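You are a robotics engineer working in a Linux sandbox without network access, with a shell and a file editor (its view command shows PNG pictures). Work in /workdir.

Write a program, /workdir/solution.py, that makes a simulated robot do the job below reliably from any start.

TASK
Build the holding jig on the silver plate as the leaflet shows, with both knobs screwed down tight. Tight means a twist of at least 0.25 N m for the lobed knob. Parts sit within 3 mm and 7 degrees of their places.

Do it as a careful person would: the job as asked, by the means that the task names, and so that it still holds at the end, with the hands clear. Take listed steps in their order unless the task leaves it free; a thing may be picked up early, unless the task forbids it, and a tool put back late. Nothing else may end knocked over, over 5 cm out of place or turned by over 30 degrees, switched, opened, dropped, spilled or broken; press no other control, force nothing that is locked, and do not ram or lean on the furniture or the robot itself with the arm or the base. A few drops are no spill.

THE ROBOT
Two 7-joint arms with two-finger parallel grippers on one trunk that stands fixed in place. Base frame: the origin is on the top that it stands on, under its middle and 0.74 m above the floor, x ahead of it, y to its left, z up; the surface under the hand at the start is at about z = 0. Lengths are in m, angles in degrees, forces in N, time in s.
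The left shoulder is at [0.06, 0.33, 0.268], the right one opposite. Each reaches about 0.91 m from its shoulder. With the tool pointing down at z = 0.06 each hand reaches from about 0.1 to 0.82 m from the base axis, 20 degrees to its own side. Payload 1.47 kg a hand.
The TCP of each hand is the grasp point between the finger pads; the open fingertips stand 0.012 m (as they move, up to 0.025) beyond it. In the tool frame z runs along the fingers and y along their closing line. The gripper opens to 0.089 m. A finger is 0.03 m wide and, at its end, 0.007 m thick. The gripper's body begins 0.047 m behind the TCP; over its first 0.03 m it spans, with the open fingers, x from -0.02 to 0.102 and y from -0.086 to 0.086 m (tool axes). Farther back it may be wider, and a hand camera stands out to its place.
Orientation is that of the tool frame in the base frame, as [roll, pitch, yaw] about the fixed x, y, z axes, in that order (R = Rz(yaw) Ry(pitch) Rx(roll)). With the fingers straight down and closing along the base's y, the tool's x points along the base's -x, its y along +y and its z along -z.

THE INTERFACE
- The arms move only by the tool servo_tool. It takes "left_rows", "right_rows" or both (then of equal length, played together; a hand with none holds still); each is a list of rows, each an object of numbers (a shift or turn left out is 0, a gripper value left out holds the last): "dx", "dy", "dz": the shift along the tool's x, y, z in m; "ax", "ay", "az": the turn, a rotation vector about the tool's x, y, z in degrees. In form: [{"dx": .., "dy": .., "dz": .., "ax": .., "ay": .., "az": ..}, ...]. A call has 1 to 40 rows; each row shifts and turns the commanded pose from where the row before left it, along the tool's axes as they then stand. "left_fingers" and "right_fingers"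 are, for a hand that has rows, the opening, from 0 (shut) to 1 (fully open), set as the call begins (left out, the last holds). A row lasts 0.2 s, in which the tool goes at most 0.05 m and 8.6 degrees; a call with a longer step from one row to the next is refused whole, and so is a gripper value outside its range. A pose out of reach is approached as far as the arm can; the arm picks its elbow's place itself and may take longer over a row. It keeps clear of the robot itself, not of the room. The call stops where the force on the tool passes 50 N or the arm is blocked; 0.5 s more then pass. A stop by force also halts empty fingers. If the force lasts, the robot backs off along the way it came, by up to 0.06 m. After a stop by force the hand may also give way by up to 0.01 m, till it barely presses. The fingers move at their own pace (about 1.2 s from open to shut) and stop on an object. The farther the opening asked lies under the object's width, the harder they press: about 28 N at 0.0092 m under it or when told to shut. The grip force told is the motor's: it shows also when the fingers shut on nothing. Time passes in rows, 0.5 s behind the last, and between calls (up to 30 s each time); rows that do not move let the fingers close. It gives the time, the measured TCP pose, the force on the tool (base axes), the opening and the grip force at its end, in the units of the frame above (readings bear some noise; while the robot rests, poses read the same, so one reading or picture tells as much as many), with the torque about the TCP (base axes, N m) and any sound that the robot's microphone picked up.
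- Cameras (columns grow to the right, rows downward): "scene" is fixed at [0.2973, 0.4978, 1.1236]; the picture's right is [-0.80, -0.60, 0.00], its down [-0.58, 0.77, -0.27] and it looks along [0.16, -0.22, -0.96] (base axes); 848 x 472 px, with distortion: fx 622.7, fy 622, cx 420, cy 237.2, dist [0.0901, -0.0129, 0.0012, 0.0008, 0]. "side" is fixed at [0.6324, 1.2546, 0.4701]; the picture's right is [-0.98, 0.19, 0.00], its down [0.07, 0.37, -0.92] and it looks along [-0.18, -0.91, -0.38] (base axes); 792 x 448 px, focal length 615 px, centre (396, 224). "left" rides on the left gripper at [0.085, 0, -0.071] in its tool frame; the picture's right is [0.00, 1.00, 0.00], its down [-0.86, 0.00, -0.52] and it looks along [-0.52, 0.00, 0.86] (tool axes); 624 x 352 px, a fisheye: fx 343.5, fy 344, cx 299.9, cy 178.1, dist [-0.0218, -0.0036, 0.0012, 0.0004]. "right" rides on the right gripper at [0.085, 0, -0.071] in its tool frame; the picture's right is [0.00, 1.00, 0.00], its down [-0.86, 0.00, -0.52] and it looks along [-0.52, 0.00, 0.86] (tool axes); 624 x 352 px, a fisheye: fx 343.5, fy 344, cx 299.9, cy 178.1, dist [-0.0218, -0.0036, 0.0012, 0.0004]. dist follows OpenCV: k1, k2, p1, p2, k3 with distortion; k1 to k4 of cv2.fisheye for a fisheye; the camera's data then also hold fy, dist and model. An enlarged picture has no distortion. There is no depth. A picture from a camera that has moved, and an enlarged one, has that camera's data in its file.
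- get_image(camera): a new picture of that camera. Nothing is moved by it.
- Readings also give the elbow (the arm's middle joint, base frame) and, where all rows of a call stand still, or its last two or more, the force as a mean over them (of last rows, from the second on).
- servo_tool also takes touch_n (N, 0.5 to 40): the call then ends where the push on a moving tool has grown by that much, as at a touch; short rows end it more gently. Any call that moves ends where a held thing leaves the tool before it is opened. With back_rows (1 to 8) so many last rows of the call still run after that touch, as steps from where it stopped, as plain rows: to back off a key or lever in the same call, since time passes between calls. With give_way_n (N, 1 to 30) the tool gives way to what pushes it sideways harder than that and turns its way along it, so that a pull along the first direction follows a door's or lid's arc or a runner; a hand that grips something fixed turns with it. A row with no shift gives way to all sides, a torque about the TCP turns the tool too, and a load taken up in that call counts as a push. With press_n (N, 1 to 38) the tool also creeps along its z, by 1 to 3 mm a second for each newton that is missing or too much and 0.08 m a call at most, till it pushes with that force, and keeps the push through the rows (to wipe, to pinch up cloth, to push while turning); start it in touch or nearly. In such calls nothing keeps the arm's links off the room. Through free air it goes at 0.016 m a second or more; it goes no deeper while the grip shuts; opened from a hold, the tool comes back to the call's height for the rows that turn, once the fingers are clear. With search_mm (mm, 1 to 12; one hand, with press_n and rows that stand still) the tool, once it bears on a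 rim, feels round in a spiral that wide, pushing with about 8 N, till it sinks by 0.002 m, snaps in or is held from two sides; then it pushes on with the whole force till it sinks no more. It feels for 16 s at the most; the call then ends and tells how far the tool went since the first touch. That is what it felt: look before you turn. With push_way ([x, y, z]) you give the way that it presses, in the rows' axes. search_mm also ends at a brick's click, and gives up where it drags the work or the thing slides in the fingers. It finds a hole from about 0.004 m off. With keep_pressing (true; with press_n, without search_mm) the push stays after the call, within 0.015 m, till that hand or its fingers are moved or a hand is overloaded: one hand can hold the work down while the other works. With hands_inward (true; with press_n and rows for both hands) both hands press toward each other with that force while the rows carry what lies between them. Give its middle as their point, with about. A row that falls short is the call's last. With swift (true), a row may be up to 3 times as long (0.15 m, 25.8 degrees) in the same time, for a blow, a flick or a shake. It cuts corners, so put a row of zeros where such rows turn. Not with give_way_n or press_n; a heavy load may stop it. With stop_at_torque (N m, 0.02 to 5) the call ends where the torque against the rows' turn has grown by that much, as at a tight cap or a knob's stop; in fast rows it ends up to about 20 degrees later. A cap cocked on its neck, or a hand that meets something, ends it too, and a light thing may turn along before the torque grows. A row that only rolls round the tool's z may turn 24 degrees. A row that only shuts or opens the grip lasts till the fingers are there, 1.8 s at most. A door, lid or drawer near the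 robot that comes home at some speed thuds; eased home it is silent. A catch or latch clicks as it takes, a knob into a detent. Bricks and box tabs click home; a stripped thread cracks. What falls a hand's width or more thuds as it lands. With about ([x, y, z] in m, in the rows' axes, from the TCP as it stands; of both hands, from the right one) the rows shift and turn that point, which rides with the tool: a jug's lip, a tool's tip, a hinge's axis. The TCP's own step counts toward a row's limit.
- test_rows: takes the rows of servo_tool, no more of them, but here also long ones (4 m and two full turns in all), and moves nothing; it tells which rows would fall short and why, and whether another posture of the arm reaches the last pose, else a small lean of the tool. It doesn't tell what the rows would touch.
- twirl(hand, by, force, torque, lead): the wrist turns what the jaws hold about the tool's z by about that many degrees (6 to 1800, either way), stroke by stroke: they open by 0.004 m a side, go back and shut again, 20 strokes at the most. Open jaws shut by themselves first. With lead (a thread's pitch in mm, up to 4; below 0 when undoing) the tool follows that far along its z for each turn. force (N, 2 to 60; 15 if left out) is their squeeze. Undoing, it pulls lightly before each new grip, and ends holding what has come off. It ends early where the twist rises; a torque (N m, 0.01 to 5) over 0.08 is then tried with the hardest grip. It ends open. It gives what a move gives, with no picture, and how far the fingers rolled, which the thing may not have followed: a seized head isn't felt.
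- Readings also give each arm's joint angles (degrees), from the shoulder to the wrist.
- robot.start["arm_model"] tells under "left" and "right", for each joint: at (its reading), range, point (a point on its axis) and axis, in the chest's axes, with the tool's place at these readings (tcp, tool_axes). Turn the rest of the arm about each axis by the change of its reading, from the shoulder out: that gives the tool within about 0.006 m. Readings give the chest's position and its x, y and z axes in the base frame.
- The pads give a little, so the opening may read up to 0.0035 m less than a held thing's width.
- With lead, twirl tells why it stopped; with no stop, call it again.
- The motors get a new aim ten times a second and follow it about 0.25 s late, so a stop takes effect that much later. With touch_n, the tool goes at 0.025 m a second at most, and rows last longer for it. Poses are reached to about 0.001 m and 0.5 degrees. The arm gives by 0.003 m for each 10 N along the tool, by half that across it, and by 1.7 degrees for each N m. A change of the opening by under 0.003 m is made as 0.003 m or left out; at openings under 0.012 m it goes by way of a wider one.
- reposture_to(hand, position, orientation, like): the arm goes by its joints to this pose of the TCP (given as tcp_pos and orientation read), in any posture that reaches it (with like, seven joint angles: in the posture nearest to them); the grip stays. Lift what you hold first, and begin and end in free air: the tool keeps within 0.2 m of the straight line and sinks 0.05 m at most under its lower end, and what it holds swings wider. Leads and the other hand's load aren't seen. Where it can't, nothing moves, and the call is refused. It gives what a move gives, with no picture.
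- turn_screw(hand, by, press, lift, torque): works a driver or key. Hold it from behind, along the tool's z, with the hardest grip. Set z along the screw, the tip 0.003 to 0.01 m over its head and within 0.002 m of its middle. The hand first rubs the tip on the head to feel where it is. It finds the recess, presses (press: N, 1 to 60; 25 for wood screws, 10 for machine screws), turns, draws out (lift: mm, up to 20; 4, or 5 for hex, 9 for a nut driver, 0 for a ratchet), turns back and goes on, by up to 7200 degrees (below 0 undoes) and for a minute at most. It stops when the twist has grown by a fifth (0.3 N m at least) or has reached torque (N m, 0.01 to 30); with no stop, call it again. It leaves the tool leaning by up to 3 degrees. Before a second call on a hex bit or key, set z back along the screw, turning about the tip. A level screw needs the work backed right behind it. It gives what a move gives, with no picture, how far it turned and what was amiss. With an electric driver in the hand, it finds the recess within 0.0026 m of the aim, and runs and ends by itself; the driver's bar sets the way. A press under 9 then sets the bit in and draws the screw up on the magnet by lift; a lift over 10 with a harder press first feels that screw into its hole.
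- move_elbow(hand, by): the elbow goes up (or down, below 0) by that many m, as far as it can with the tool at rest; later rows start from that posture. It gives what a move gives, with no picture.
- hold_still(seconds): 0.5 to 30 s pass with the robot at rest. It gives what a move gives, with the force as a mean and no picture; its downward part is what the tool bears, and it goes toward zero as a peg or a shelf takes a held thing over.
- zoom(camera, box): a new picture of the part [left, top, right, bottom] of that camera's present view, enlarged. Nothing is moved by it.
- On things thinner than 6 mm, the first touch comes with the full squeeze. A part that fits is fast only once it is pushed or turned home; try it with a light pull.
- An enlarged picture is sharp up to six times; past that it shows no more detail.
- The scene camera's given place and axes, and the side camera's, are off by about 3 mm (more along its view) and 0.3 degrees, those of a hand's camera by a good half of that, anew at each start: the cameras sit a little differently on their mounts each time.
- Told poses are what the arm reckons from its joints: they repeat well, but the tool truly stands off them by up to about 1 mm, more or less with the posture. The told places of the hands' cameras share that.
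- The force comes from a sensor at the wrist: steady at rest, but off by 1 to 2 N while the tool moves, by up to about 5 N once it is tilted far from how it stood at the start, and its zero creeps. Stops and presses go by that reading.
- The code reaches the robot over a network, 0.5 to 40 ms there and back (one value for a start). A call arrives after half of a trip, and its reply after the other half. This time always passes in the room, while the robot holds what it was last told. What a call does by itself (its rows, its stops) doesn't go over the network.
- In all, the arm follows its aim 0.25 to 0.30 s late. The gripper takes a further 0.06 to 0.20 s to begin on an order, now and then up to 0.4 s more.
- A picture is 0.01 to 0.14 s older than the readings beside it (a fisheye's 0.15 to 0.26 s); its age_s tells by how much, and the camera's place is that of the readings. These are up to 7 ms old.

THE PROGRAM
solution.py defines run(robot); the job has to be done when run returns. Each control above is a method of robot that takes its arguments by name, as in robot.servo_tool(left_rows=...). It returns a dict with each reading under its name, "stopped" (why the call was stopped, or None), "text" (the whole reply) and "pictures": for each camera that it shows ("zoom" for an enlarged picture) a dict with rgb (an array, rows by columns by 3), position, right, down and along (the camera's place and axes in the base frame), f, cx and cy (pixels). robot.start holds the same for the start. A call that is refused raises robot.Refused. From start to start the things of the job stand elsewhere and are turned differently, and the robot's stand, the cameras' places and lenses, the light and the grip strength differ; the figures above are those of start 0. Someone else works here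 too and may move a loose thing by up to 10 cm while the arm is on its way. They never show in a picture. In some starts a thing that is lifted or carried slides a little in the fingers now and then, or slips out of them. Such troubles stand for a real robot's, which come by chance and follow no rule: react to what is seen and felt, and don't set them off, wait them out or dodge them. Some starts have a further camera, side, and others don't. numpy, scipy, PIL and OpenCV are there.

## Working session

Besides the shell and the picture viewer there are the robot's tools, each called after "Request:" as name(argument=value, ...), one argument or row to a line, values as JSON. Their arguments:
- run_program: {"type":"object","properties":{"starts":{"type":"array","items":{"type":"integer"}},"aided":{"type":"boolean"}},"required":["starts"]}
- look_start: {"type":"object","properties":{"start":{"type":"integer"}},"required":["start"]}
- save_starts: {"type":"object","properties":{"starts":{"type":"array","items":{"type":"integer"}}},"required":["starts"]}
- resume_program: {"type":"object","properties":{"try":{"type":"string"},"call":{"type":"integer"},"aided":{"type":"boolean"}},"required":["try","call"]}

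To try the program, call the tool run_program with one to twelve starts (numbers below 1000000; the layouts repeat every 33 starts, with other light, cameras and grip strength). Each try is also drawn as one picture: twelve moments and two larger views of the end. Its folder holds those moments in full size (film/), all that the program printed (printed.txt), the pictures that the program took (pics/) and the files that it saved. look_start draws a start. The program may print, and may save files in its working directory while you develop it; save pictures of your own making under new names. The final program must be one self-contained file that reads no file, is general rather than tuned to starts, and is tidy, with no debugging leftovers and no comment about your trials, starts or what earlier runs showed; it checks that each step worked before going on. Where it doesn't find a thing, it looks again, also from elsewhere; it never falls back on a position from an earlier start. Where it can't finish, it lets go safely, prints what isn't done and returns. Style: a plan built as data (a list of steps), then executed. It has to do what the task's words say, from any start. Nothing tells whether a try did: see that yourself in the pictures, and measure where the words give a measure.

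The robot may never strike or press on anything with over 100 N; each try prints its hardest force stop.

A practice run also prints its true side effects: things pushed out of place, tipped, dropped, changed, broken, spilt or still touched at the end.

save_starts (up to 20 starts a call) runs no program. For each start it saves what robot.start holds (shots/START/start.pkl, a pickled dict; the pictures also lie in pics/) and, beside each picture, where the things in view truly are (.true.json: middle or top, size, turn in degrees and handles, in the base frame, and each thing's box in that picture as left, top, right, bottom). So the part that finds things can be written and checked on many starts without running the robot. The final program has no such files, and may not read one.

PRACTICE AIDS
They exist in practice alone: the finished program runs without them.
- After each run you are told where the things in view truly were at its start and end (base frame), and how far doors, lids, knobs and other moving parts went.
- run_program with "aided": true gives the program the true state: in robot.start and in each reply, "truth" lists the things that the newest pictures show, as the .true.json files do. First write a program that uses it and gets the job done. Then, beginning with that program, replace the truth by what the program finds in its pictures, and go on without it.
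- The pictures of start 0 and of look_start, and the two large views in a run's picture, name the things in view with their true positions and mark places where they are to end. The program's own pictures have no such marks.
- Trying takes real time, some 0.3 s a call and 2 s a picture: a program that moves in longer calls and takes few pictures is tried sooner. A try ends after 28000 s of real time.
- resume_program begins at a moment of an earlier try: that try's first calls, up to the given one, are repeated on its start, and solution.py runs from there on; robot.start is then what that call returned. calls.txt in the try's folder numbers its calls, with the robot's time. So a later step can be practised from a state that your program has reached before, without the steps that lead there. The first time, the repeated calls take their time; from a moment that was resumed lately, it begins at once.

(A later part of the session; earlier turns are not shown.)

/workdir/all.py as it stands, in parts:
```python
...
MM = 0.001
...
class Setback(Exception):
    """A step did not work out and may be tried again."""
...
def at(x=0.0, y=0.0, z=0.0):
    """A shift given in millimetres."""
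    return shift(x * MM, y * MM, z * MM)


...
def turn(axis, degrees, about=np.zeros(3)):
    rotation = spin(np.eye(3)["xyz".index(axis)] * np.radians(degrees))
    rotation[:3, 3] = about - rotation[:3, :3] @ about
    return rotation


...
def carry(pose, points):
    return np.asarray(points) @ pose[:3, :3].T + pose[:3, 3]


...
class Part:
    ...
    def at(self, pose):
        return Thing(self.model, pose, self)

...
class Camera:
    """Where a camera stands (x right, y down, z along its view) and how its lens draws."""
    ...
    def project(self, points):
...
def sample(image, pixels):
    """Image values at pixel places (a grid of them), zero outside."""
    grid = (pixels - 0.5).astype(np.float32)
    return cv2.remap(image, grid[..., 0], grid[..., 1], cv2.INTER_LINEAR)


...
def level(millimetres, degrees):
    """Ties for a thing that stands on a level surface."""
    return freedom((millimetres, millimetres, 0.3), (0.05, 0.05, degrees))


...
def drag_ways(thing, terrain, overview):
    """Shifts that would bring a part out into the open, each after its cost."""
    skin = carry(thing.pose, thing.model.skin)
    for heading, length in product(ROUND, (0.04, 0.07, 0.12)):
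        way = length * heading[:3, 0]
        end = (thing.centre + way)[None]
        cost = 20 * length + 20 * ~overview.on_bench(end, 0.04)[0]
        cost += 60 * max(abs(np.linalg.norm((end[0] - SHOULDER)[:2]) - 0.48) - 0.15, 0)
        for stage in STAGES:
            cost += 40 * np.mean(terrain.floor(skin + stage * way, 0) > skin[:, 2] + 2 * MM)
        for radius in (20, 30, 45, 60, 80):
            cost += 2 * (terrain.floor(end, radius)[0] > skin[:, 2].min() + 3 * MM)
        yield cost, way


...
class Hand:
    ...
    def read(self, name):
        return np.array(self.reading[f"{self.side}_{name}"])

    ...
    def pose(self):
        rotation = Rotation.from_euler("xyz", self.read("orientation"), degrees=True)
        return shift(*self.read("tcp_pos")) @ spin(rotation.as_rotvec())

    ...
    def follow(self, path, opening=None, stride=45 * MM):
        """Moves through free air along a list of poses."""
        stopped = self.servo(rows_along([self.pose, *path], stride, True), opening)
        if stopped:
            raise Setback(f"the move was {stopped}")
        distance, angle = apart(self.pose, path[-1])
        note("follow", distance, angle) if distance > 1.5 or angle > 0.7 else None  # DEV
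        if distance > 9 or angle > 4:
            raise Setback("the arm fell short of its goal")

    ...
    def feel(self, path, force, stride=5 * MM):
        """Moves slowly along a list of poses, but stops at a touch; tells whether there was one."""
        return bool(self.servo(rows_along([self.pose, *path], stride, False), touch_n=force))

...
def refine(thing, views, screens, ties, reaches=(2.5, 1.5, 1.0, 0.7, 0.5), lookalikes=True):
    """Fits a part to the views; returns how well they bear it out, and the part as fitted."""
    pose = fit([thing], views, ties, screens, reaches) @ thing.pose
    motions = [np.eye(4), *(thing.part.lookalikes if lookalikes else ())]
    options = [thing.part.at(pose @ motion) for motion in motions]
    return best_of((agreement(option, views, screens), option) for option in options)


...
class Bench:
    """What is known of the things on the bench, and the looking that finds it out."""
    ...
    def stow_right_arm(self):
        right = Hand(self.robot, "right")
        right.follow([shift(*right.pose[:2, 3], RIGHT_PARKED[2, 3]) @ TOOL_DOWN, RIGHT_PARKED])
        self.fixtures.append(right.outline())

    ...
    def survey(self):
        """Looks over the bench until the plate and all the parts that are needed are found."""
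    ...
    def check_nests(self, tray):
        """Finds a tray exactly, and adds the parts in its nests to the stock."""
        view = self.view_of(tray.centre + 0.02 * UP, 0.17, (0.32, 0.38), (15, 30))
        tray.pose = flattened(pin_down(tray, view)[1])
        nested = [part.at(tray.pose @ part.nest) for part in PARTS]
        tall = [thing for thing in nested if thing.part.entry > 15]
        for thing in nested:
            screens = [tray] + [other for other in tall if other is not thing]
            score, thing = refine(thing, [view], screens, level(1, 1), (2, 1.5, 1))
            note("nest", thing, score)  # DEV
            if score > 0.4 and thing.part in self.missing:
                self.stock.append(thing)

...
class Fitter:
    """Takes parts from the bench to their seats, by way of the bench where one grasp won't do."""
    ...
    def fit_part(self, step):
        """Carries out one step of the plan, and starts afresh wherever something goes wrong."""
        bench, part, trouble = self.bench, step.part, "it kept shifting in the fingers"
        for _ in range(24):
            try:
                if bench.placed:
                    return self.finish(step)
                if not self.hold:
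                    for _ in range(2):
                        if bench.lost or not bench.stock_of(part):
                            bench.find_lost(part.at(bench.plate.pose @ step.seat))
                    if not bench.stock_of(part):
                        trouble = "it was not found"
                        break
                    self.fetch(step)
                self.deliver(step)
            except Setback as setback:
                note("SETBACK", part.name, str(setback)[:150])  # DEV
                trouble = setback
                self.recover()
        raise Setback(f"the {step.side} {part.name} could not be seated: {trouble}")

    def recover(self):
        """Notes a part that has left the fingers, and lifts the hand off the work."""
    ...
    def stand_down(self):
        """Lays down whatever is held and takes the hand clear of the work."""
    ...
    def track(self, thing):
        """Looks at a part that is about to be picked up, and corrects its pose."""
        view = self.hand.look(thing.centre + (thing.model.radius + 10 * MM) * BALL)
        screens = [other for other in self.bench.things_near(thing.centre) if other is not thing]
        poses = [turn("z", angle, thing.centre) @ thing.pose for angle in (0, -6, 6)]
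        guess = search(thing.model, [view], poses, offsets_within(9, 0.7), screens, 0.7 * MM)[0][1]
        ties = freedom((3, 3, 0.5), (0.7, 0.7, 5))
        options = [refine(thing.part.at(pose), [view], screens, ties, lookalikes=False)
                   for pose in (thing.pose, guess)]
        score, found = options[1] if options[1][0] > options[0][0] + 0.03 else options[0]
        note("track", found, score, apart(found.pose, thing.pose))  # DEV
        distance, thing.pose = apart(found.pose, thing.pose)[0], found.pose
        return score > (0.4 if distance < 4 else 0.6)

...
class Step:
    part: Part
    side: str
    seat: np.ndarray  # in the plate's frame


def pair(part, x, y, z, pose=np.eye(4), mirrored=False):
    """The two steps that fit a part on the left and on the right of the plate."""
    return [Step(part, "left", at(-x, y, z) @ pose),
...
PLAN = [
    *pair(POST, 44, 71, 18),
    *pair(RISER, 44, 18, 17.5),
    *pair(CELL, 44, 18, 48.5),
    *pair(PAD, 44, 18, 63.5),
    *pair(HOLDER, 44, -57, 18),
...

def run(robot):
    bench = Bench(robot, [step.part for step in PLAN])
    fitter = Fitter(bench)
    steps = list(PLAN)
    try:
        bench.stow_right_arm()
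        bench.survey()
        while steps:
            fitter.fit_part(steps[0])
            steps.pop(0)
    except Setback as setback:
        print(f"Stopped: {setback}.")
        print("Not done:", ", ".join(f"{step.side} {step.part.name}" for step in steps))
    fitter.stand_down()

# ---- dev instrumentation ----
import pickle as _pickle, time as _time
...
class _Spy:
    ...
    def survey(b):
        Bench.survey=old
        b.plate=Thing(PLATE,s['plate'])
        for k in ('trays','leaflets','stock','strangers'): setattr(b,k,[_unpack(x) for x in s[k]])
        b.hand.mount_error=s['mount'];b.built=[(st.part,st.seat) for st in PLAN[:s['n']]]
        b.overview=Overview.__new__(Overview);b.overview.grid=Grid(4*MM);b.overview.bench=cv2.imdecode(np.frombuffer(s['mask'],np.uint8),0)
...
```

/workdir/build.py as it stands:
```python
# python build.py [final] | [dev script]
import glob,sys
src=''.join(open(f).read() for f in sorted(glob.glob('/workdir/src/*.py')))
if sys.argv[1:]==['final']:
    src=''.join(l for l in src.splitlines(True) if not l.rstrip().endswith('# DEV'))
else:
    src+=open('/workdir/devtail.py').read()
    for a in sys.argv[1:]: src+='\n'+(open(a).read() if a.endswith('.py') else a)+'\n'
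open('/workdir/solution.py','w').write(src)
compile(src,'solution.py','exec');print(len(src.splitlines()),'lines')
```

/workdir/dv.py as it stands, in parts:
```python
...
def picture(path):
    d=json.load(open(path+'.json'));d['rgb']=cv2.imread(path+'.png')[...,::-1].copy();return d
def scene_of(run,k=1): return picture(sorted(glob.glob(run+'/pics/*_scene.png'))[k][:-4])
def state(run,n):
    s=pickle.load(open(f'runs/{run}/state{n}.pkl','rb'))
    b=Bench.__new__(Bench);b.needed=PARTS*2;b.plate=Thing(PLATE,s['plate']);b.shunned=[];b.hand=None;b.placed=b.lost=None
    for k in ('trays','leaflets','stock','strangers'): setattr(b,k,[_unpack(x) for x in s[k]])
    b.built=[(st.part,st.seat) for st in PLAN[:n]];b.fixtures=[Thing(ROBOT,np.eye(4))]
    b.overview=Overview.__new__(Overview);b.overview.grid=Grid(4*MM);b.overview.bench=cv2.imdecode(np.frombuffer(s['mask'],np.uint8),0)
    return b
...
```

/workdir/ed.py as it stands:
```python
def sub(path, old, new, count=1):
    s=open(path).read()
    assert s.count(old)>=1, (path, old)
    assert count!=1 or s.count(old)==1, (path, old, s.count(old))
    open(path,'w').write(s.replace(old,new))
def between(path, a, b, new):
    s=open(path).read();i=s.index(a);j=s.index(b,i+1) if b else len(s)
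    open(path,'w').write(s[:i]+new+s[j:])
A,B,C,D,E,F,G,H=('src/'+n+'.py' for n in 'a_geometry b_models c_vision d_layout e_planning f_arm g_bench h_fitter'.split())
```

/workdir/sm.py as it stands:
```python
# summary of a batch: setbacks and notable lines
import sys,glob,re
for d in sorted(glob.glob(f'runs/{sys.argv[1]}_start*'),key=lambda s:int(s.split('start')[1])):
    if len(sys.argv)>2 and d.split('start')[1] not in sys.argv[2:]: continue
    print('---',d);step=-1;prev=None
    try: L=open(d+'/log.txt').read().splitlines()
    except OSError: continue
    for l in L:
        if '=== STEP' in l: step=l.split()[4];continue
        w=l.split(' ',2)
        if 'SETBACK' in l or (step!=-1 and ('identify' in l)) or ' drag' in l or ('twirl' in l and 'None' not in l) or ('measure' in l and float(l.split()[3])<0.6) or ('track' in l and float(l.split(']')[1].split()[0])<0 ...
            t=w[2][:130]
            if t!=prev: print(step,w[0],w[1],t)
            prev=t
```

```bash
cd /workdir; python sm.py 018 | grep -v " laid \|twirl" | cut -c1-140
```

```text
--- runs/018_start67
--- runs/018_start69
1 224 #25 measure 0.44 (-0.39 -0.36 0.01) 0.44 0.44
--- runs/018_start70
9 360 #39 track probe holder[289.1 -17.7 24.0 y-79.2 t49.7] 0.59 (8.61 0.40)
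9 360 #39 SETBACK probe holder the probe holder is not where it was
9 398 #41 identify 2 probe holder[288.4 -24.1 25.2 y-98.5 t49.3] 0.40
9 398 #41 identify 2 probe holder[289.1 -17.9 22.3 y-80.1 t31.4] 0.82
--- runs/018_start71
0 111 #16 track stop post[605.2 479.7 47.7 y-155.3 t0.0] 0.60 (1.16 2.71)
1 137 #19 track stop post[104.1 68.9 47.7 y93.8 t0.1] 0.57 (0.62 1.31)
13 578 #61 SETBACK clamp tower the clamp tower would not go in
--- runs/018_start72
0 97 #13 track stop post[600.0 488.7 47.8 y-175.1 t0.1] 0.54 (0.53 1.42)
1 125 #16 track stop post[163.2 35.0 47.6 y90.4 t0.0] 0.53 (0.83 0.07)
9 387 #43 identify 2 probe holder[467.1 625.3 21.9 y28.0 t34.6] 0.36
9 387 #43 identify 2 probe holder[476.5 604.4 16.7 y30.7 t110.3] 0.83
--- runs/018_start73
3 266 #29 SETBACK riser block the riser block has left the fingers
3 287 #31 identify 2 riser block[471.0 329.9 27.1 y-136.2 t0.7] 0.81
4 326 #35 SETBACK load cell the move was stopped in row 6 (left hand): the held thing left the tool; the commanded pose is now the measured 
4 345 #37 identify 2 load cell[712.4 601.6 28.9 y10.1 t0.5] 0.74
5 400 #43 measure 0.54 (0.24 0.17 0.18) 0.20 0.54
9 527 #56 identify 2 probe holder[442.1 651.6 23.3 y30.4 t30.8] 0.83
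--- runs/018_start74
15 527 #58 SETBACK clamp arm the fingers did not close on the clamp arm
15 551 #60 identify 2 None 0
15 551 #60 identify 2 clamp arm[248.0 87.3 30.2 y-140.4 t89.1] 0.71
15 551 #60 identify 2 clamp arm[248.0 87.3 30.1 y-140.4 t88.7] 0.71
15 559 #61 identify 3 clamp arm[248.0 87.3 30.2 y-140.5 t88.9] 0.69
15 559 #61 identify 3 clamp arm[248.1 87.2 30.3 y-140.9 t88.8] 0.70
15 658 #67 measure 0.46 (-0.48 0.55 -0.75) 3.65 0.46
--- runs/018_start75
0 168 #21 track stop post[604.3 484.5 47.6 y-172.8 t0.1] 0.56 (0.42 1.58)
1 197 #24 track stop post[132.2 50.4 47.5 y76.8 t0.1] 0.53 (0.88 0.19)
3 266 #29 drag 60 30.00 (0.00 -0.40 3.30) (767.96 381.18 48.55) (-49.50 49.50 0.00)
3 270 #29 dragged 30.00 (1.70 -2.00 7.40) riser block[724.7 418.9 21.0 y-65.0 t90.5]
3 274 #29 SETBACK riser block the riser block lies where it cannot be grasped
3 293 #31 identify 2 riser block[722.6 420.6 21.4 y-49.1 t92.4] 0.60
3 293 #31 identify 2 riser block[723.5 417.2 17.5 y-44.8 t90.2] 0.81
--- runs/018_start76
--- runs/018_start77
1 219 #22 track stop post[163.0 40.1 47.6 y-177.7 t0.2] 0.54 (0.94 2.23)
6 378 #37 SETBACK rest pad the fingers did not close on the rest pad
6 395 #39 identify 2 rest pad[539.2 520.8 28.7 y147.7 t0.7] 0.24
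6 395 #39 identify 2 rest pad[581.3 539.3 28.8 y-7.5 t0.4] 0.87
--- runs/018_start118
0 186 #19 track stop post[586.0 486.4 47.6 y-163.9 t0.1] 0.60 (0.33 1.47)
2 279 #26 SETBACK riser block the riser block would not go in
2 337 #30 identify 2 None 0
2 337 #30 identify 2 riser block[449.0 646.9 20.4 y-119.4 t0.4] 0.78
3 417 #35 SETBACK riser block the riser block would not go in
3 475 #39 identify 2 None 0
3 475 #39 identify 2 riser block[447.6 645.4 20.3 y60.7 t0.4] 0.79
8 659 #58 identify 2 probe holder[441.7 651.6 22.7 y30.1 t30.7] 0.87
9 705 #61 drag 60 38.10 (2.10 -1.70 1.30) (795.66 518.89 48.31) (10.35 -38.64 0.00)
9 707 #61 dragged 38.10 (-0.10 1.60 4.10) probe holder[813.8 497.5 17.3 y-169.2 t109.6]
9 710 #61 SETBACK probe holder the probe holder lies where it cannot be grasped
9 735 #63 identify 2 probe holder[809.8 504.3 16.3 y-172.1 t110.1] 0.83
9 757 #63 drag 85 53.60 (0.40 0.70 0.90) (801.14 496.57 29.98) (10.35 -38.64 0.00)
9 760 #63 dragged 53.60 (0.60 0.40 -0.10) probe holder[819.6 465.4 16.9 y-172.1 t110.1]
9 763 #63 SETBACK probe holder the probe holder lies where it cannot be grasped
9 790 #65 identify 2 probe holder[820.0 464.9 16.0 y-170.8 t110.1] 0.79
9 808 #65 drag 60 53.20 (0.10 0.30 0.30) (809.36 471.73 30.25) (-38.64 -10.35 0.00)
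9 810 #65 dragged 53.20 (-0.10 0.40 0.60) probe holder[781.4 453.8 15.9 y-170.8 t110.1]
9 813 #65 SETBACK probe holder the probe holder lies where it cannot be grasped
9 838 #67 identify 2 probe holder[781.8 454.4 15.6 y-170.3 t110.1] 0.85
9 854 #67 drag 85 53.20 (0.10 0.60 0.70) (776.18 452.10 40.77) (-60.62 -35.00 0.00)
9 858 #67 dragged 53.20 (-0.10 0.50 0.50) probe holder[721.6 419.3 15.6 y-170.3 t110.1]
9 862 #67 SETBACK probe holder the probe holder lies where it cannot be grasped
9 880 #69 identify 2 probe holder[720.4 419.5 15.7 y-170.3 t109.8] 0.76
--- runs/018_start151
2 274 #25 SETBACK riser block the riser block would not go in
2 332 #29 identify 2 None 0
2 332 #29 identify 2 riser block[449.1 647.6 20.3 y60.3 t0.3] 0.71
2 338 #30 identify 3 riser block[449.0 647.8 20.5 y-120.2 t0.6] 0.71
9 600 #53 drag 85 36.40 (1.30 -1.60 0.40) (800.42 521.04 50.86) (-60.00 -103.92 0.00)
9 606 #53 dragged 36.40 (1.20 2.10 3.60) probe holder[744.9 430.0 16.2 y-169.1 t109.9]
9 610 #53 SETBACK probe holder the probe holder lies where it cannot be grasped
9 628 #55 identify 2 probe holder[742.0 438.3 16.0 y-175.4 t110.1] 0.74
```

View /workdir/runs/018_start118/film.png

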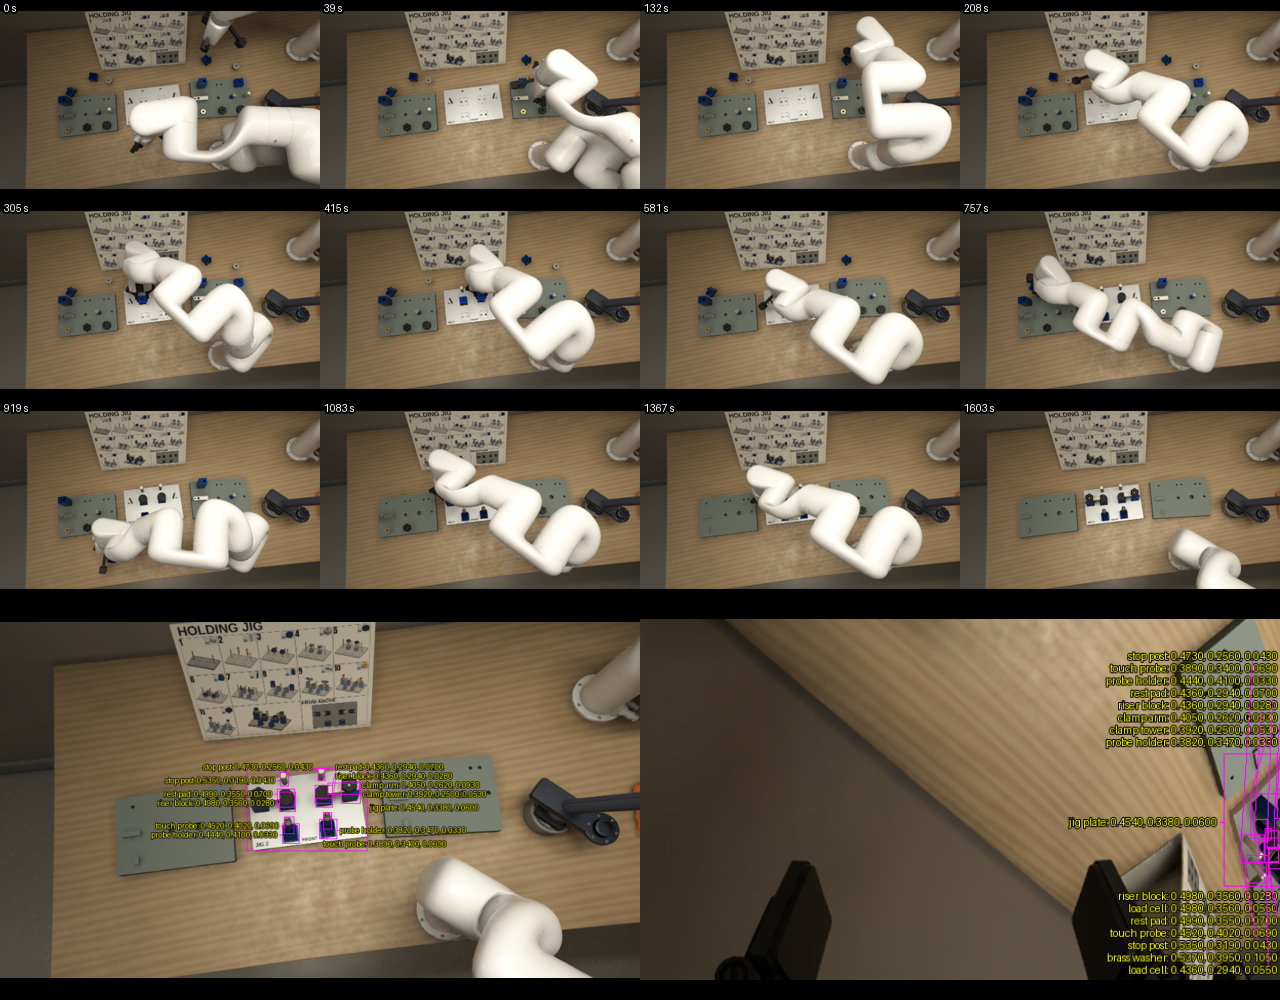

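```bash
cd /workdir && awk '/STEP 2 /,/STEP 4 /' runs/018_start118/log.txt | cut -c1-170 | grep -v "follow\|sites"; echo; awk '/STEP 13 /,/STEP 14 /' runs/018_start71/log.txt | cut -c1-170; echo;  awk '/STEP 15 /,/STEP 16 /' runs/018_start74/log.txt | cut -c1-170| grep -v "follow\|sites"
```

```text
235 #24 === STEP 2 left riser block
235 #24 choose riser block[766.1 412.0 20.1 y31.8 t0.2] 5.33 grasp (-0.00 -13.95 38.40) 30.00 36
240 #25 track riser block[766.5 411.5 19.8 y-148.0 t0.4] 0.92 (0.62 0.47)
245 #25 grip 36.00 36 (-0.17 0.05 0.07) (0.10 0.00 0.80)
254 #26 sight (0.97 0.47 -0.00) 0.67 0
254 #26 hold 0.74 (0.10 -0.19 0.03) 0.59 slid 0.74 (0.03 -0.20 0.06) 0.69
257 #26 felt 10.66
260 #26 pushed 1 10.86 (-0.30 0.20 1.30) (-0.22 1.02)
278 #26 pushed 2 10.86 (-0.10 -0.20 0.90) (-3.33 0.10)
279 #26 SETBACK riser block the riser block would not go in
283 #27 sight (0.81 0.40 -0.07) 0.70 0
283 #27 hold 0.77 (-0.00 0.07 -0.03) 0.21 slid 0.77 (-0.09 0.07 0.02) 0.30
286 #27 felt 11.14
288 #27 pushed 1 11.03 (0.30 0.30 0.80) (0.06 0.57)
306 #27 pushed 2 10.73 (0.30 0.60 0.70) (-2.63 0.43)
308 #27 SETBACK riser block the riser block would not go in
310 #27 deliver inf 20.48 riser block[446.0 644.0 22.2 y-120.0 t9.3]
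315 #28 hold 0.89 (-0.55 0.42 -0.32) 0.56 slid 0.90 (-0.71 0.44 -0.17) 0.60
320 #28 laid riser block[437.7 652.0 17.9 y-117.0 t33.7] 7.30 34.75
337 #30 identify 2 None 0
337 #30 identify 2 riser block[449.0 646.9 20.4 y-119.4 t0.4] 0.78
337 #30 choose riser block[449.0 646.9 20.4 y-119.4 t0.4] 5.29 grasp (-0.00 -13.95 38.40) 30.00 36
345 #31 track riser block[449.8 646.9 19.9 y-119.2 t0.5] 0.92 (0.91 0.40)
350 #31 grip 36.00 36 (-0.20 0.23 0.35) (-0.20 0.20 0.60)
361 #32 sight (0.74 -0.15 -0.14) 0.72 0
361 #32 hold 0.79 (0.70 -0.21 -0.09) 0.44 slid 0.79 (0.97 -0.22 -0.34) 0.45
364 #32 felt 9.10
366 #32 pushed 1 8.67 (-1.50 1.90 1.60) (-0.56 -1.20)
370 #32 pushed 0 -0.30 (0.20 0.30 0.30) (0.08 -1.72)
372 #32 pressed -0.27 (-0.70 0.60 0.70)
375 #33 sight (0.73 0.35 0.09) 0.63 0
375 #33 measure 0.93 (0.34 -0.41 -0.38) 0.50 0.93
375 #33 === STEP 3 right riser block
375 #33 choose riser block[196.2 8.0 31.7 y-47.8 t0.0] 5.29 grasp (-0.00 -15.55 36.48) 20.00 36
380 #34 track riser block[195.2 7.4 31.0 y-48.4 t0.4] 0.90 (1.36 0.73)
385 #34 grip 36.00 36 (-0.58 0.31 0.28) (-0.30 0.80 0.80)
393 #35 sight (0.66 -0.38 -0.19) 0.64 0
393 #35 hold 0.79 (-0.68 -0.21 0.22) 0.68 slid 0.79 (-1.05 -0.19 0.49) 0.85
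396 #35 felt 10.85
398 #35 pushed 1 11.21 (-0.40 0.60 1.00) (-0.57 0.41)
416 #35 pushed 2 10.95 (-0.40 0.40 0.80) (-3.74 -0.11)
417 #35 SETBACK riser block the riser block would not go in
421 #36 sight (0.74 -0.38 -0.01) 0.61 0
421 #36 hold 0.85 (-0.01 0.23 0.08) 0.21 slid 0.85 (-0.19 0.24 0.16) 0.43
424 #36 felt 10.77
426 #36 pushed 1 10.83 (-0.40 0.40 1.00) (0.03 1.16)
445 #36 pushed 2 10.70 (0.30 -0.20 1.10) (-3.54 1.08)
446 #36 SETBACK riser block the riser block would not go in
448 #36 deliver inf 20.10 riser block[446.0 644.0 21.4 y-120.0 t4.4]
454 #37 hold 0.93 (-0.64 0.28 -0.07) 0.31 slid 0.93 (-0.82 0.27 0.11) 0.29
459 #37 laid riser block[456.9 639.0 17.9 y-121.0 t33.7] 6.53 33.88
475 #39 identify 2 None 0
475 #39 identify 2 riser block[447.6 645.4 20.3 y60.7 t0.4] 0.79
475 #39 choose riser block[447.6 645.4 20.3 y60.7 t0.4] 5.29 grasp (-0.00 -15.55 36.48) 20.00 36
480 #40 track riser block[447.5 645.9 19.8 y60.6 t0.7] 0.90 (0.74 0.58)
485 #40 grip 36.00 36 (0.83 -0.56 -0.84) (-0.60 0.50 0.70)
493 #41 sight (0.54 0.14 0.05) 0.63 0
493 #41 hold 0.89 (-0.32 -0.22 0.16) 0.38 slid 0.89 (-0.67 -0.19 0.46) 0.25
497 #41 felt 0.17
499 #41 pressed 0.17 (-0.60 0.60 1.30)
502 #42 sight (0.78 -0.37 0.15) 0.42 0.44
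502 #42 measure 0.91 (-0.45 -0.41 -0.22) 0.56 0.91
502 #42 === STEP 4 left load cell

534 #58 === STEP 13 right clamp tower
534 #58 choose clamp tower[780.1 597.7 57.0 y-126.4 t0.0] 7.30 grasp (8.24 0.00 74.88) 30.00 30
539 #58 follow 1.54 0.20
539 #59 track clamp tower[780.5 597.7 56.8 y-128.0 t0.0] 0.90 (0.37 1.63)
544 #59 grip 30.10 30 (0.54 0.19 0.15) (0.40 -0.20 -0.20)
551 #60 sight (-0.21 -0.35 -0.00) 0.72 0
551 #60 hold 0.79 (-0.22 -0.03 0.31) 0.40 slid 0.89 (-4.43 -0.05 -0.73) 6.31
553 #61 sight (-0.07 -0.58 0.01) 0.67 0
553 #61 hold 0.88 (0.06 0.02 0.07) 0.10 slid 0.89 (1.30 0.04 1.56) 3.59
556 #61 felt 101.96
558 #61 pushed 1 101.86 (-0.60 -0.20 0.30) (-0.40 -1.31)
576 #61 pushed 2 101.48 (0.30 0.10 0.10) (2.26 -0.21)
578 #61 SETBACK clamp tower the clamp tower would not go in
579 #62 sight (0.19 -0.64 0.01) 0.67 0
579 #62 hold 0.88 (0.08 -0.02 0.05) 0.11 slid 0.89 (0.99 -0.03 1.53) 3.13
582 #62 felt 102.06
584 #62 pushed 1 101.97 (0.50 0.10 -0.70) (0.10 -1.25)
602 #62 pushed 2 101.67 (-0.10 0.10 0.30) (1.88 0.80)
603 #62 SETBACK clamp tower the clamp tower would not go in
605 #63 sight (-0.02 -0.14 0.00) 0.53 0.54
605 #63 hold 0.83 (-0.33 -0.04 0.04) 0.78 slid 0.88 (1.08 -0.03 1.33) 3.75
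608 #63 felt 100.27
610 #63 pushed 1 100.29 (0.80 -0.20 0.00) (-0.22 -0.64)
622 #63 pushed 0 19.79 (1.00 0.30 -2.50) (3.33 0.43)
624 #63 pushed 0 7.28 (0.30 0.20 -2.40) (3.38 0.24)
626 #63 pushed 0 -1.92 (0.40 0.20 -2.60) (3.54 0.13)
628 #63 pressed -2.11 (0.30 -0.30 -0.60)
632 #64 sight (-0.03 0.17 0.03) 0.79 0
632 #64 measure 0.92 (0.61 0.09 -0.46) 0.23 0.81
632 #64 === STEP 14 left clamp arm

511 #57 === STEP 15 right clamp arm
511 #57 choose clamp arm[275.6 151.3 32.3 y-134.7 t0.0] 5.58 grasp (16.16 -0.00 27.26) 10.00 18
518 #58 track clamp arm[274.6 150.9 31.8 y-135.1 t0.3] 0.76 (1.25 0.48)
524 #58 grip 0.00 18 (-0.16 -0.03 -0.38) (-1.10 0.00 0.90)
527 #58 SETBACK clamp arm the fingers did not close on the clamp arm
551 #60 identify 2 None 0
551 #60 identify 2 clamp arm[248.0 87.3 30.2 y-140.4 t89.1] 0.71
551 #60 identify 2 clamp arm[248.0 87.3 30.1 y-140.4 t88.7] 0.71
559 #61 identify 3 clamp arm[248.0 87.3 30.2 y-140.5 t88.9] 0.69
559 #61 identify 3 clamp arm[248.0 87.3 30.2 y-140.5 t88.9] 0.69
559 #61 identify 3 clamp arm[248.1 87.2 30.3 y-140.9 t88.8] 0.70
559 #61 choose clamp arm[248.1 87.2 30.3 y-140.9 t88.8] 19.10 grasp (12.05 -15.35 8.59) 80.00 69
569 #62 track clamp arm[248.0 87.4 30.3 y-141.0 t89.1] 0.71 (0.18 0.24)
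574 #62 grip 68.90 69 (0.87 -0.38 0.01) (-0.30 -0.20 1.00)
576 #62 deliver inf 17.36 clamp arm[446.0 644.0 9.0 y30.0 t55.0]
584 #63 hold 0.67 (-1.17 0.04 -0.07) 0.92 slid 0.69 (-1.64 0.02 0.33) 1.47
589 #63 laid clamp arm[447.5 643.5 8.8 y30.3 t51.5] 0.51 4.04
591 #63 choose clamp arm[447.5 643.5 8.8 y30.3 t51.5] 8.21 grasp (12.05 -6.97 25.08) 40.00 69
597 #64 track clamp arm[447.7 642.6 9.0 y30.3 t50.1] 0.72 (0.83 1.35)
602 #64 grip 68.90 69 (0.29 -0.28 0.05) (-0.20 0.40 0.50)
609 #65 sight (-0.19 -0.88 -0.29) 0.71 0
609 #65 hold 0.71 (-0.15 0.05 0.15) 0.89 slid 0.88 (-1.46 -0.02 3.00) 6.50
611 #66 sight (-0.27 -1.31 -0.38) 0.70 0
611 #66 hold 0.88 (0.03 -0.03 0.00) 0.01 slid 0.88 (0.09 -0.03 -0.06) 0.03
613 #66 felt 28.75
616 #66 pushed 1 27.34 (-1.10 -1.20 -0.20) (0.06 0.28)
622 #66 pushed 0 16.93 (-0.70 -0.20 1.20) (-0.56 4.71)
624 #66 pushed 1 16.23 (-0.80 -0.20 1.20) (-0.21 4.64)
636 #66 pushed 0 3.78 (-0.70 -0.30 1.10) (-0.34 4.73)
638 #66 pushed 1 3.25 (-0.80 -0.30 1.10) (-0.35 4.69)
653 #66 pushed 0 0.13 (-0.60 -0.80 1.10) (-0.14 4.64)
655 #66 pressed 0.03 (-0.70 -0.60 1.60)
658 #67 sight (-0.30 -0.58 -0.28) 0.55 0.60
658 #67 measure 0.46 (-0.48 0.55 -0.75) 3.65 0.46
658 #67 === STEP 16 left brass washer
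```

```bash
cd /workdir && cat > t.py <<'EOF'
import glob,re,collections
cnt=collections.Counter();tot=collections.Counter()
for d in sorted(glob.glob('runs/01[68]_start*')):
    L=open(d+'/log.txt').read().splitlines();step=None;seq=[];out=[]
    for l in L:
        w=l.split()
        if '=== STEP' in l: step=' '.join(w[6:])
        if w[2]=='felt': seq=[];tot[step]+=1
        if w[2]=='pushed': seq.append((w[3],w[4],l[l.rindex('('):]))
        if (w[2]=='pressed' or 'would not go' in l) and any(s[0]!='0' for s in seq):
            cnt[step]+=1;out.append(f"{step.split()[-1]}{'' if w[2]=='pressed' else '!'} {seq[0][2]}>{seq[-1][2]}")
    print(d[5:],'; '.join(out))
print({k:(cnt[k],tot[k]) for k in tot})
EOF
python t.py
```

```text
016_start41 post (-0.53 0.72)>(0.37 -0.02); holder (0.09 -0.47)>(0.07 0.18)
016_start43 
016_start45 post (-0.90 0.30)>(-2.96 -0.61)
016_start46 holder (-0.16 0.17)>(0.48 1.08); holder (-0.12 0.01)>(1.19 1.12)
016_start47 
016_start48 holder (0.07 0.35)>(0.70 -0.23); knob (-0.60 1.45)>(-0.60 1.45)
016_start49 holder (-0.31 -0.70)>(0.36 -1.53)
016_start50 post (-0.92 0.82)>(-1.34 -0.22)
016_start51 block! (-1.05 1.17)>(-3.83 0.80); block! (-0.44 1.81)>(-3.10 0.83); block (-0.36 -0.68)>(0.31 -1.55)
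016_start52 
016_start66 block (0.93 0.09)>(1.84 -0.28)
016_start68 block (0.00 -0.99)>(0.60 -2.54)
018_start118 block! (-0.22 1.02)>(-3.33 0.10); block! (0.06 0.57)>(-2.63 0.43); block (-0.56 -1.20)>(0.08 -1.72); block! (-0.57 0.41)>(-3.74 -0.11); block! (0.03 1.16)>(-3.54 1.08)
018_start151 block! (-0.66 0.45)>(-4.04 -0.47); block! (0.21 1.22)>(-3.26 1.93)
018_start67 holder (0.49 0.98)>(0.45 -1.90)
018_start69 block (-0.78 1.03)>(-0.63 1.47); holder (-0.04 -0.17)>(0.90 0.20)
018_start70 
018_start71 tower! (-0.40 -1.31)>(2.26 -0.21); tower! (0.10 -1.25)>(1.88 0.80); tower (-0.22 -0.64)>(3.54 0.13)
018_start72 block (-0.24 -1.00)>(0.56 -1.44)
018_start73 block (0.11 -0.56)>(0.32 -1.37)
018_start74 arm (0.06 0.28)>(-0.14 4.64)
018_start75 
018_start76 
018_start77 block (-0.32 -0.64)>(-0.14 -0.94)
{'stop post': (3, 48), 'riser block': (16, 56), 'load cell': (0, 48), 'rest pad': (0, 48), 'probe holder': (7, 48), 'touch probe': (0, 48), 'clamp tower': (3, 50), 'clamp arm': (1, 48), 'brass washer': (0, 48), 'lobed knob': (1, 48)}
```

```bash
cd /workdir && cat > t.py <<'EOF'
exec(open('dv.py').read())
seen={};ims=[]
for d in sorted(glob.glob('runs/01[568]_start*')):
    n=int(d.split('start')[1])%33
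    if n in seen: continue
    seen[n]=1
    b=state(d[5:],0);cam=Camera(scene_of(d,0));L=b.leaflets[0]
    u,v=np.meshgrid(np.linspace(-208,208,320),np.linspace(154,-154,236))
    P=carry(L.pose@turn('x',60)@at(y=154),np.dstack([u,v,0*u])*MM)
    im=sample(cam.picture['rgb'],cam.project(P))[...,::-1].astype(float)
    im=np.clip(im/np.percentile(im,90,axis=(0,1))*230,0,255).astype(np.uint8).copy()
    cv2.putText(im,str(n),(280,20),0,0.6,(0,0,255),2);ims.append((n,im))
ims=[i for n,i in sorted(ims,key=lambda x:x[0])];print(len(ims))
while len(ims)%5: ims.append(0*ims[0])
cv2.imwrite('v/leaflets.png',np.vstack([np.hstack(ims[i:i+5]) for i in range(0,len(ims),5)]))
EOF
python t.py
```

```text
20
```

View /workdir/v/leaflets.png

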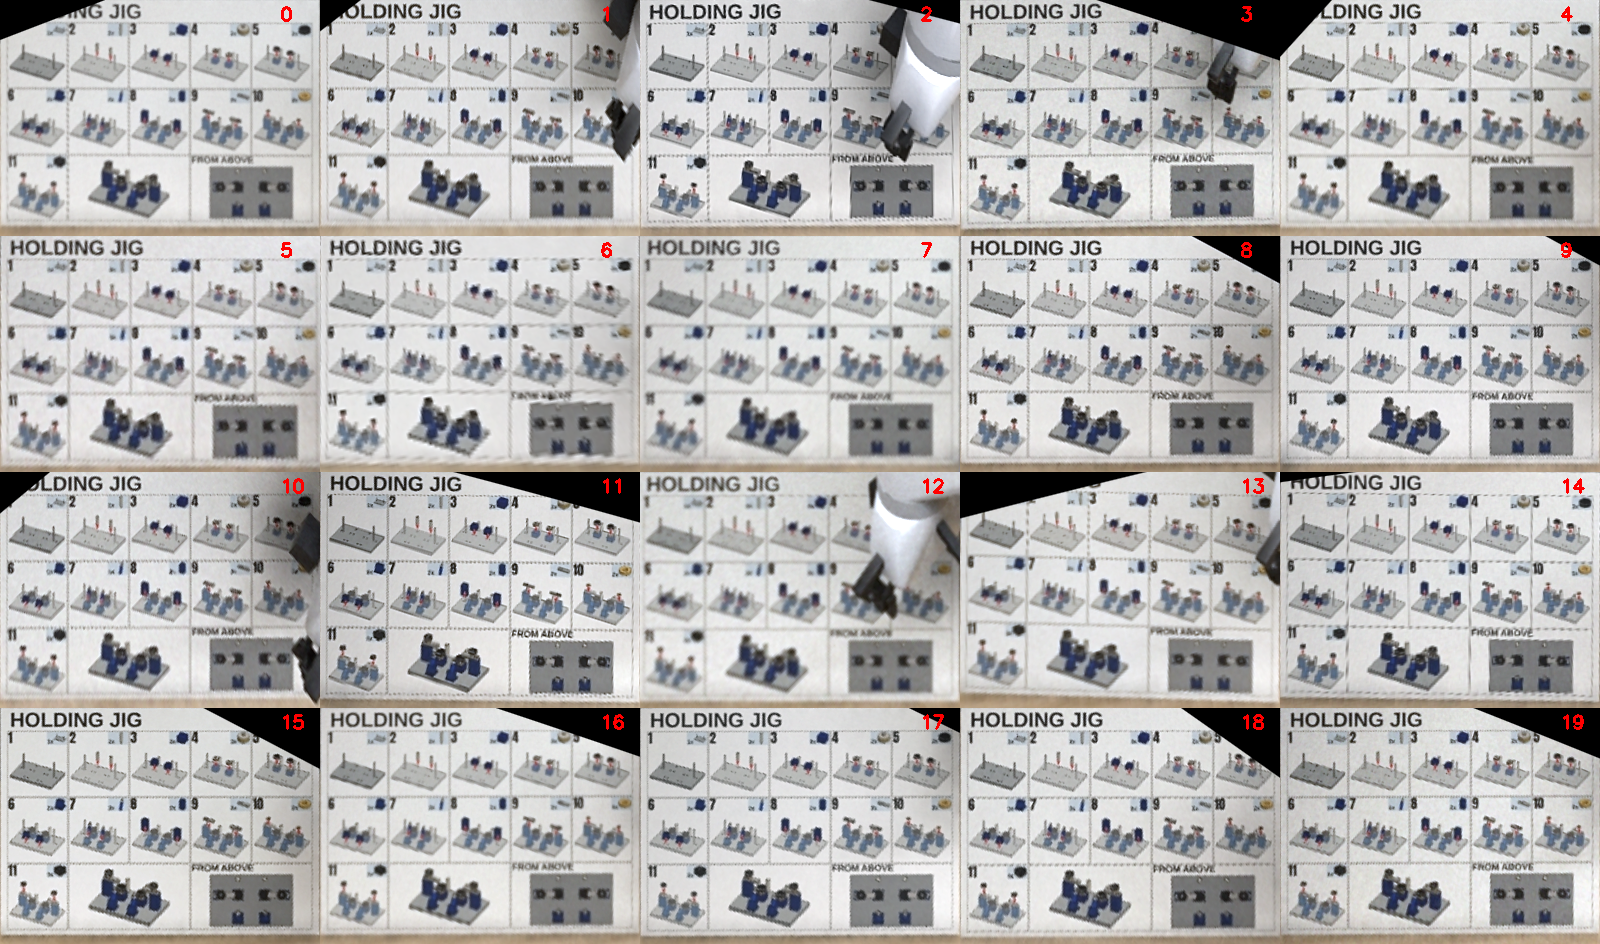

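```bash
cd /workdir && cat > e1.py <<'EOF'
from ed import *
sub(G,'refine(thing, [view], screens, level(1, 1), (2, 1.5, 1))','refine(thing, [view], screens, level(1, 1), (2, 1.5, 1), False)'.replace(', False)',',\n                                  lookalikes=False)'))
sub(E,'cost = 20 * length + 20 * ~overview','cost = 10 * length + 20 * ~overview')
sub(H,'''                trouble = setback
                self.recover()
        raise Setback(f"the {step.side} {part.name} could not be seated: {trouble}")
''','''                print(f"{step}: {setback}.")
                trouble = setback
                self.recover()
        raise Setback(f"the {part.name} could not be seated: {trouble}")
''')
sub(H,'''    seat: np.ndarray  # in the plate's frame
''','''    seat: np.ndarray  # in the plate's frame

    def __str__(self):
        return f"{self.side} {self.part.name}"
''')
between(H,'def run(robot):',None,'''def run(robot):
    bench = Bench(robot, [step.part for step in PLAN])
    fitter = Fitter(bench)
    steps = list(PLAN)
    try:
        bench.stow_right_arm()
        bench.survey()
        while steps:
            fitter.fit_part(steps[0])
            print(f"{steps.pop(0)}: done.")
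    except Exception as trouble:  # whatever it is, the hand still has to let go and get clear
        print(f"Stopped: {trouble}.")
        print("Not done:", ", ".join(map(str, steps)))
        import traceback; traceback.print_exc()  # DEV
    fitter.stand_down()
''')
sub(F,'''            raise Setback(f"the move was {stopped}")''','''            raise Setback(f"the move was {stopped.split(';')[0]}")''')
EOF
python e1.py; python lint.py | grep -v "unused local"; cat runs/01[68]_start*/moves.txt | grep -o "sound[^|]*\|heard[^|]*" | sed 's/[0-9.]\+/N/g' | sort | uniq -c; cat runs/01[568]_start*/log.txt | grep -o "SETBACK.*" | sed 's/row [0-9]*/row N/' | cut -d' ' -f2- | sed 's/^[a-z]* [a-z]* //' | sort | uniq -c | sort -rn | cut -c1-170
```

```text
0 long lines 
      1 heard: thud 
     42 the probe holder lies where it cannot be grasped
     22 the move was stopped in row N (left hand): the held thing left the tool; the commanded pose is now the measured one
     11 the riser block would not go in
      2 the touch probe would not go in
      2 the fingers did not close on the load cell
      2 the clamp tower would not go in
      1 the touch probe has left the fingers
      1 the stop post is not in its seat
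      1 the riser block lies where it cannot be grasped
      1 the riser block has left the fingers
      1 the rest pad is not where it was
      1 the probe holder is not where it was
      1 the lobed knob has not come tight
      1 the load cell is not where it was
      1 the fingers did not close on the rest pad
      1 the fingers did not close on the clamp arm
      1 the brass washer lies where it cannot be grasped
```

```bash
cd /workdir && python build.py && cp solution.py runs/sol_019.py
```

```text
2400 lines
```

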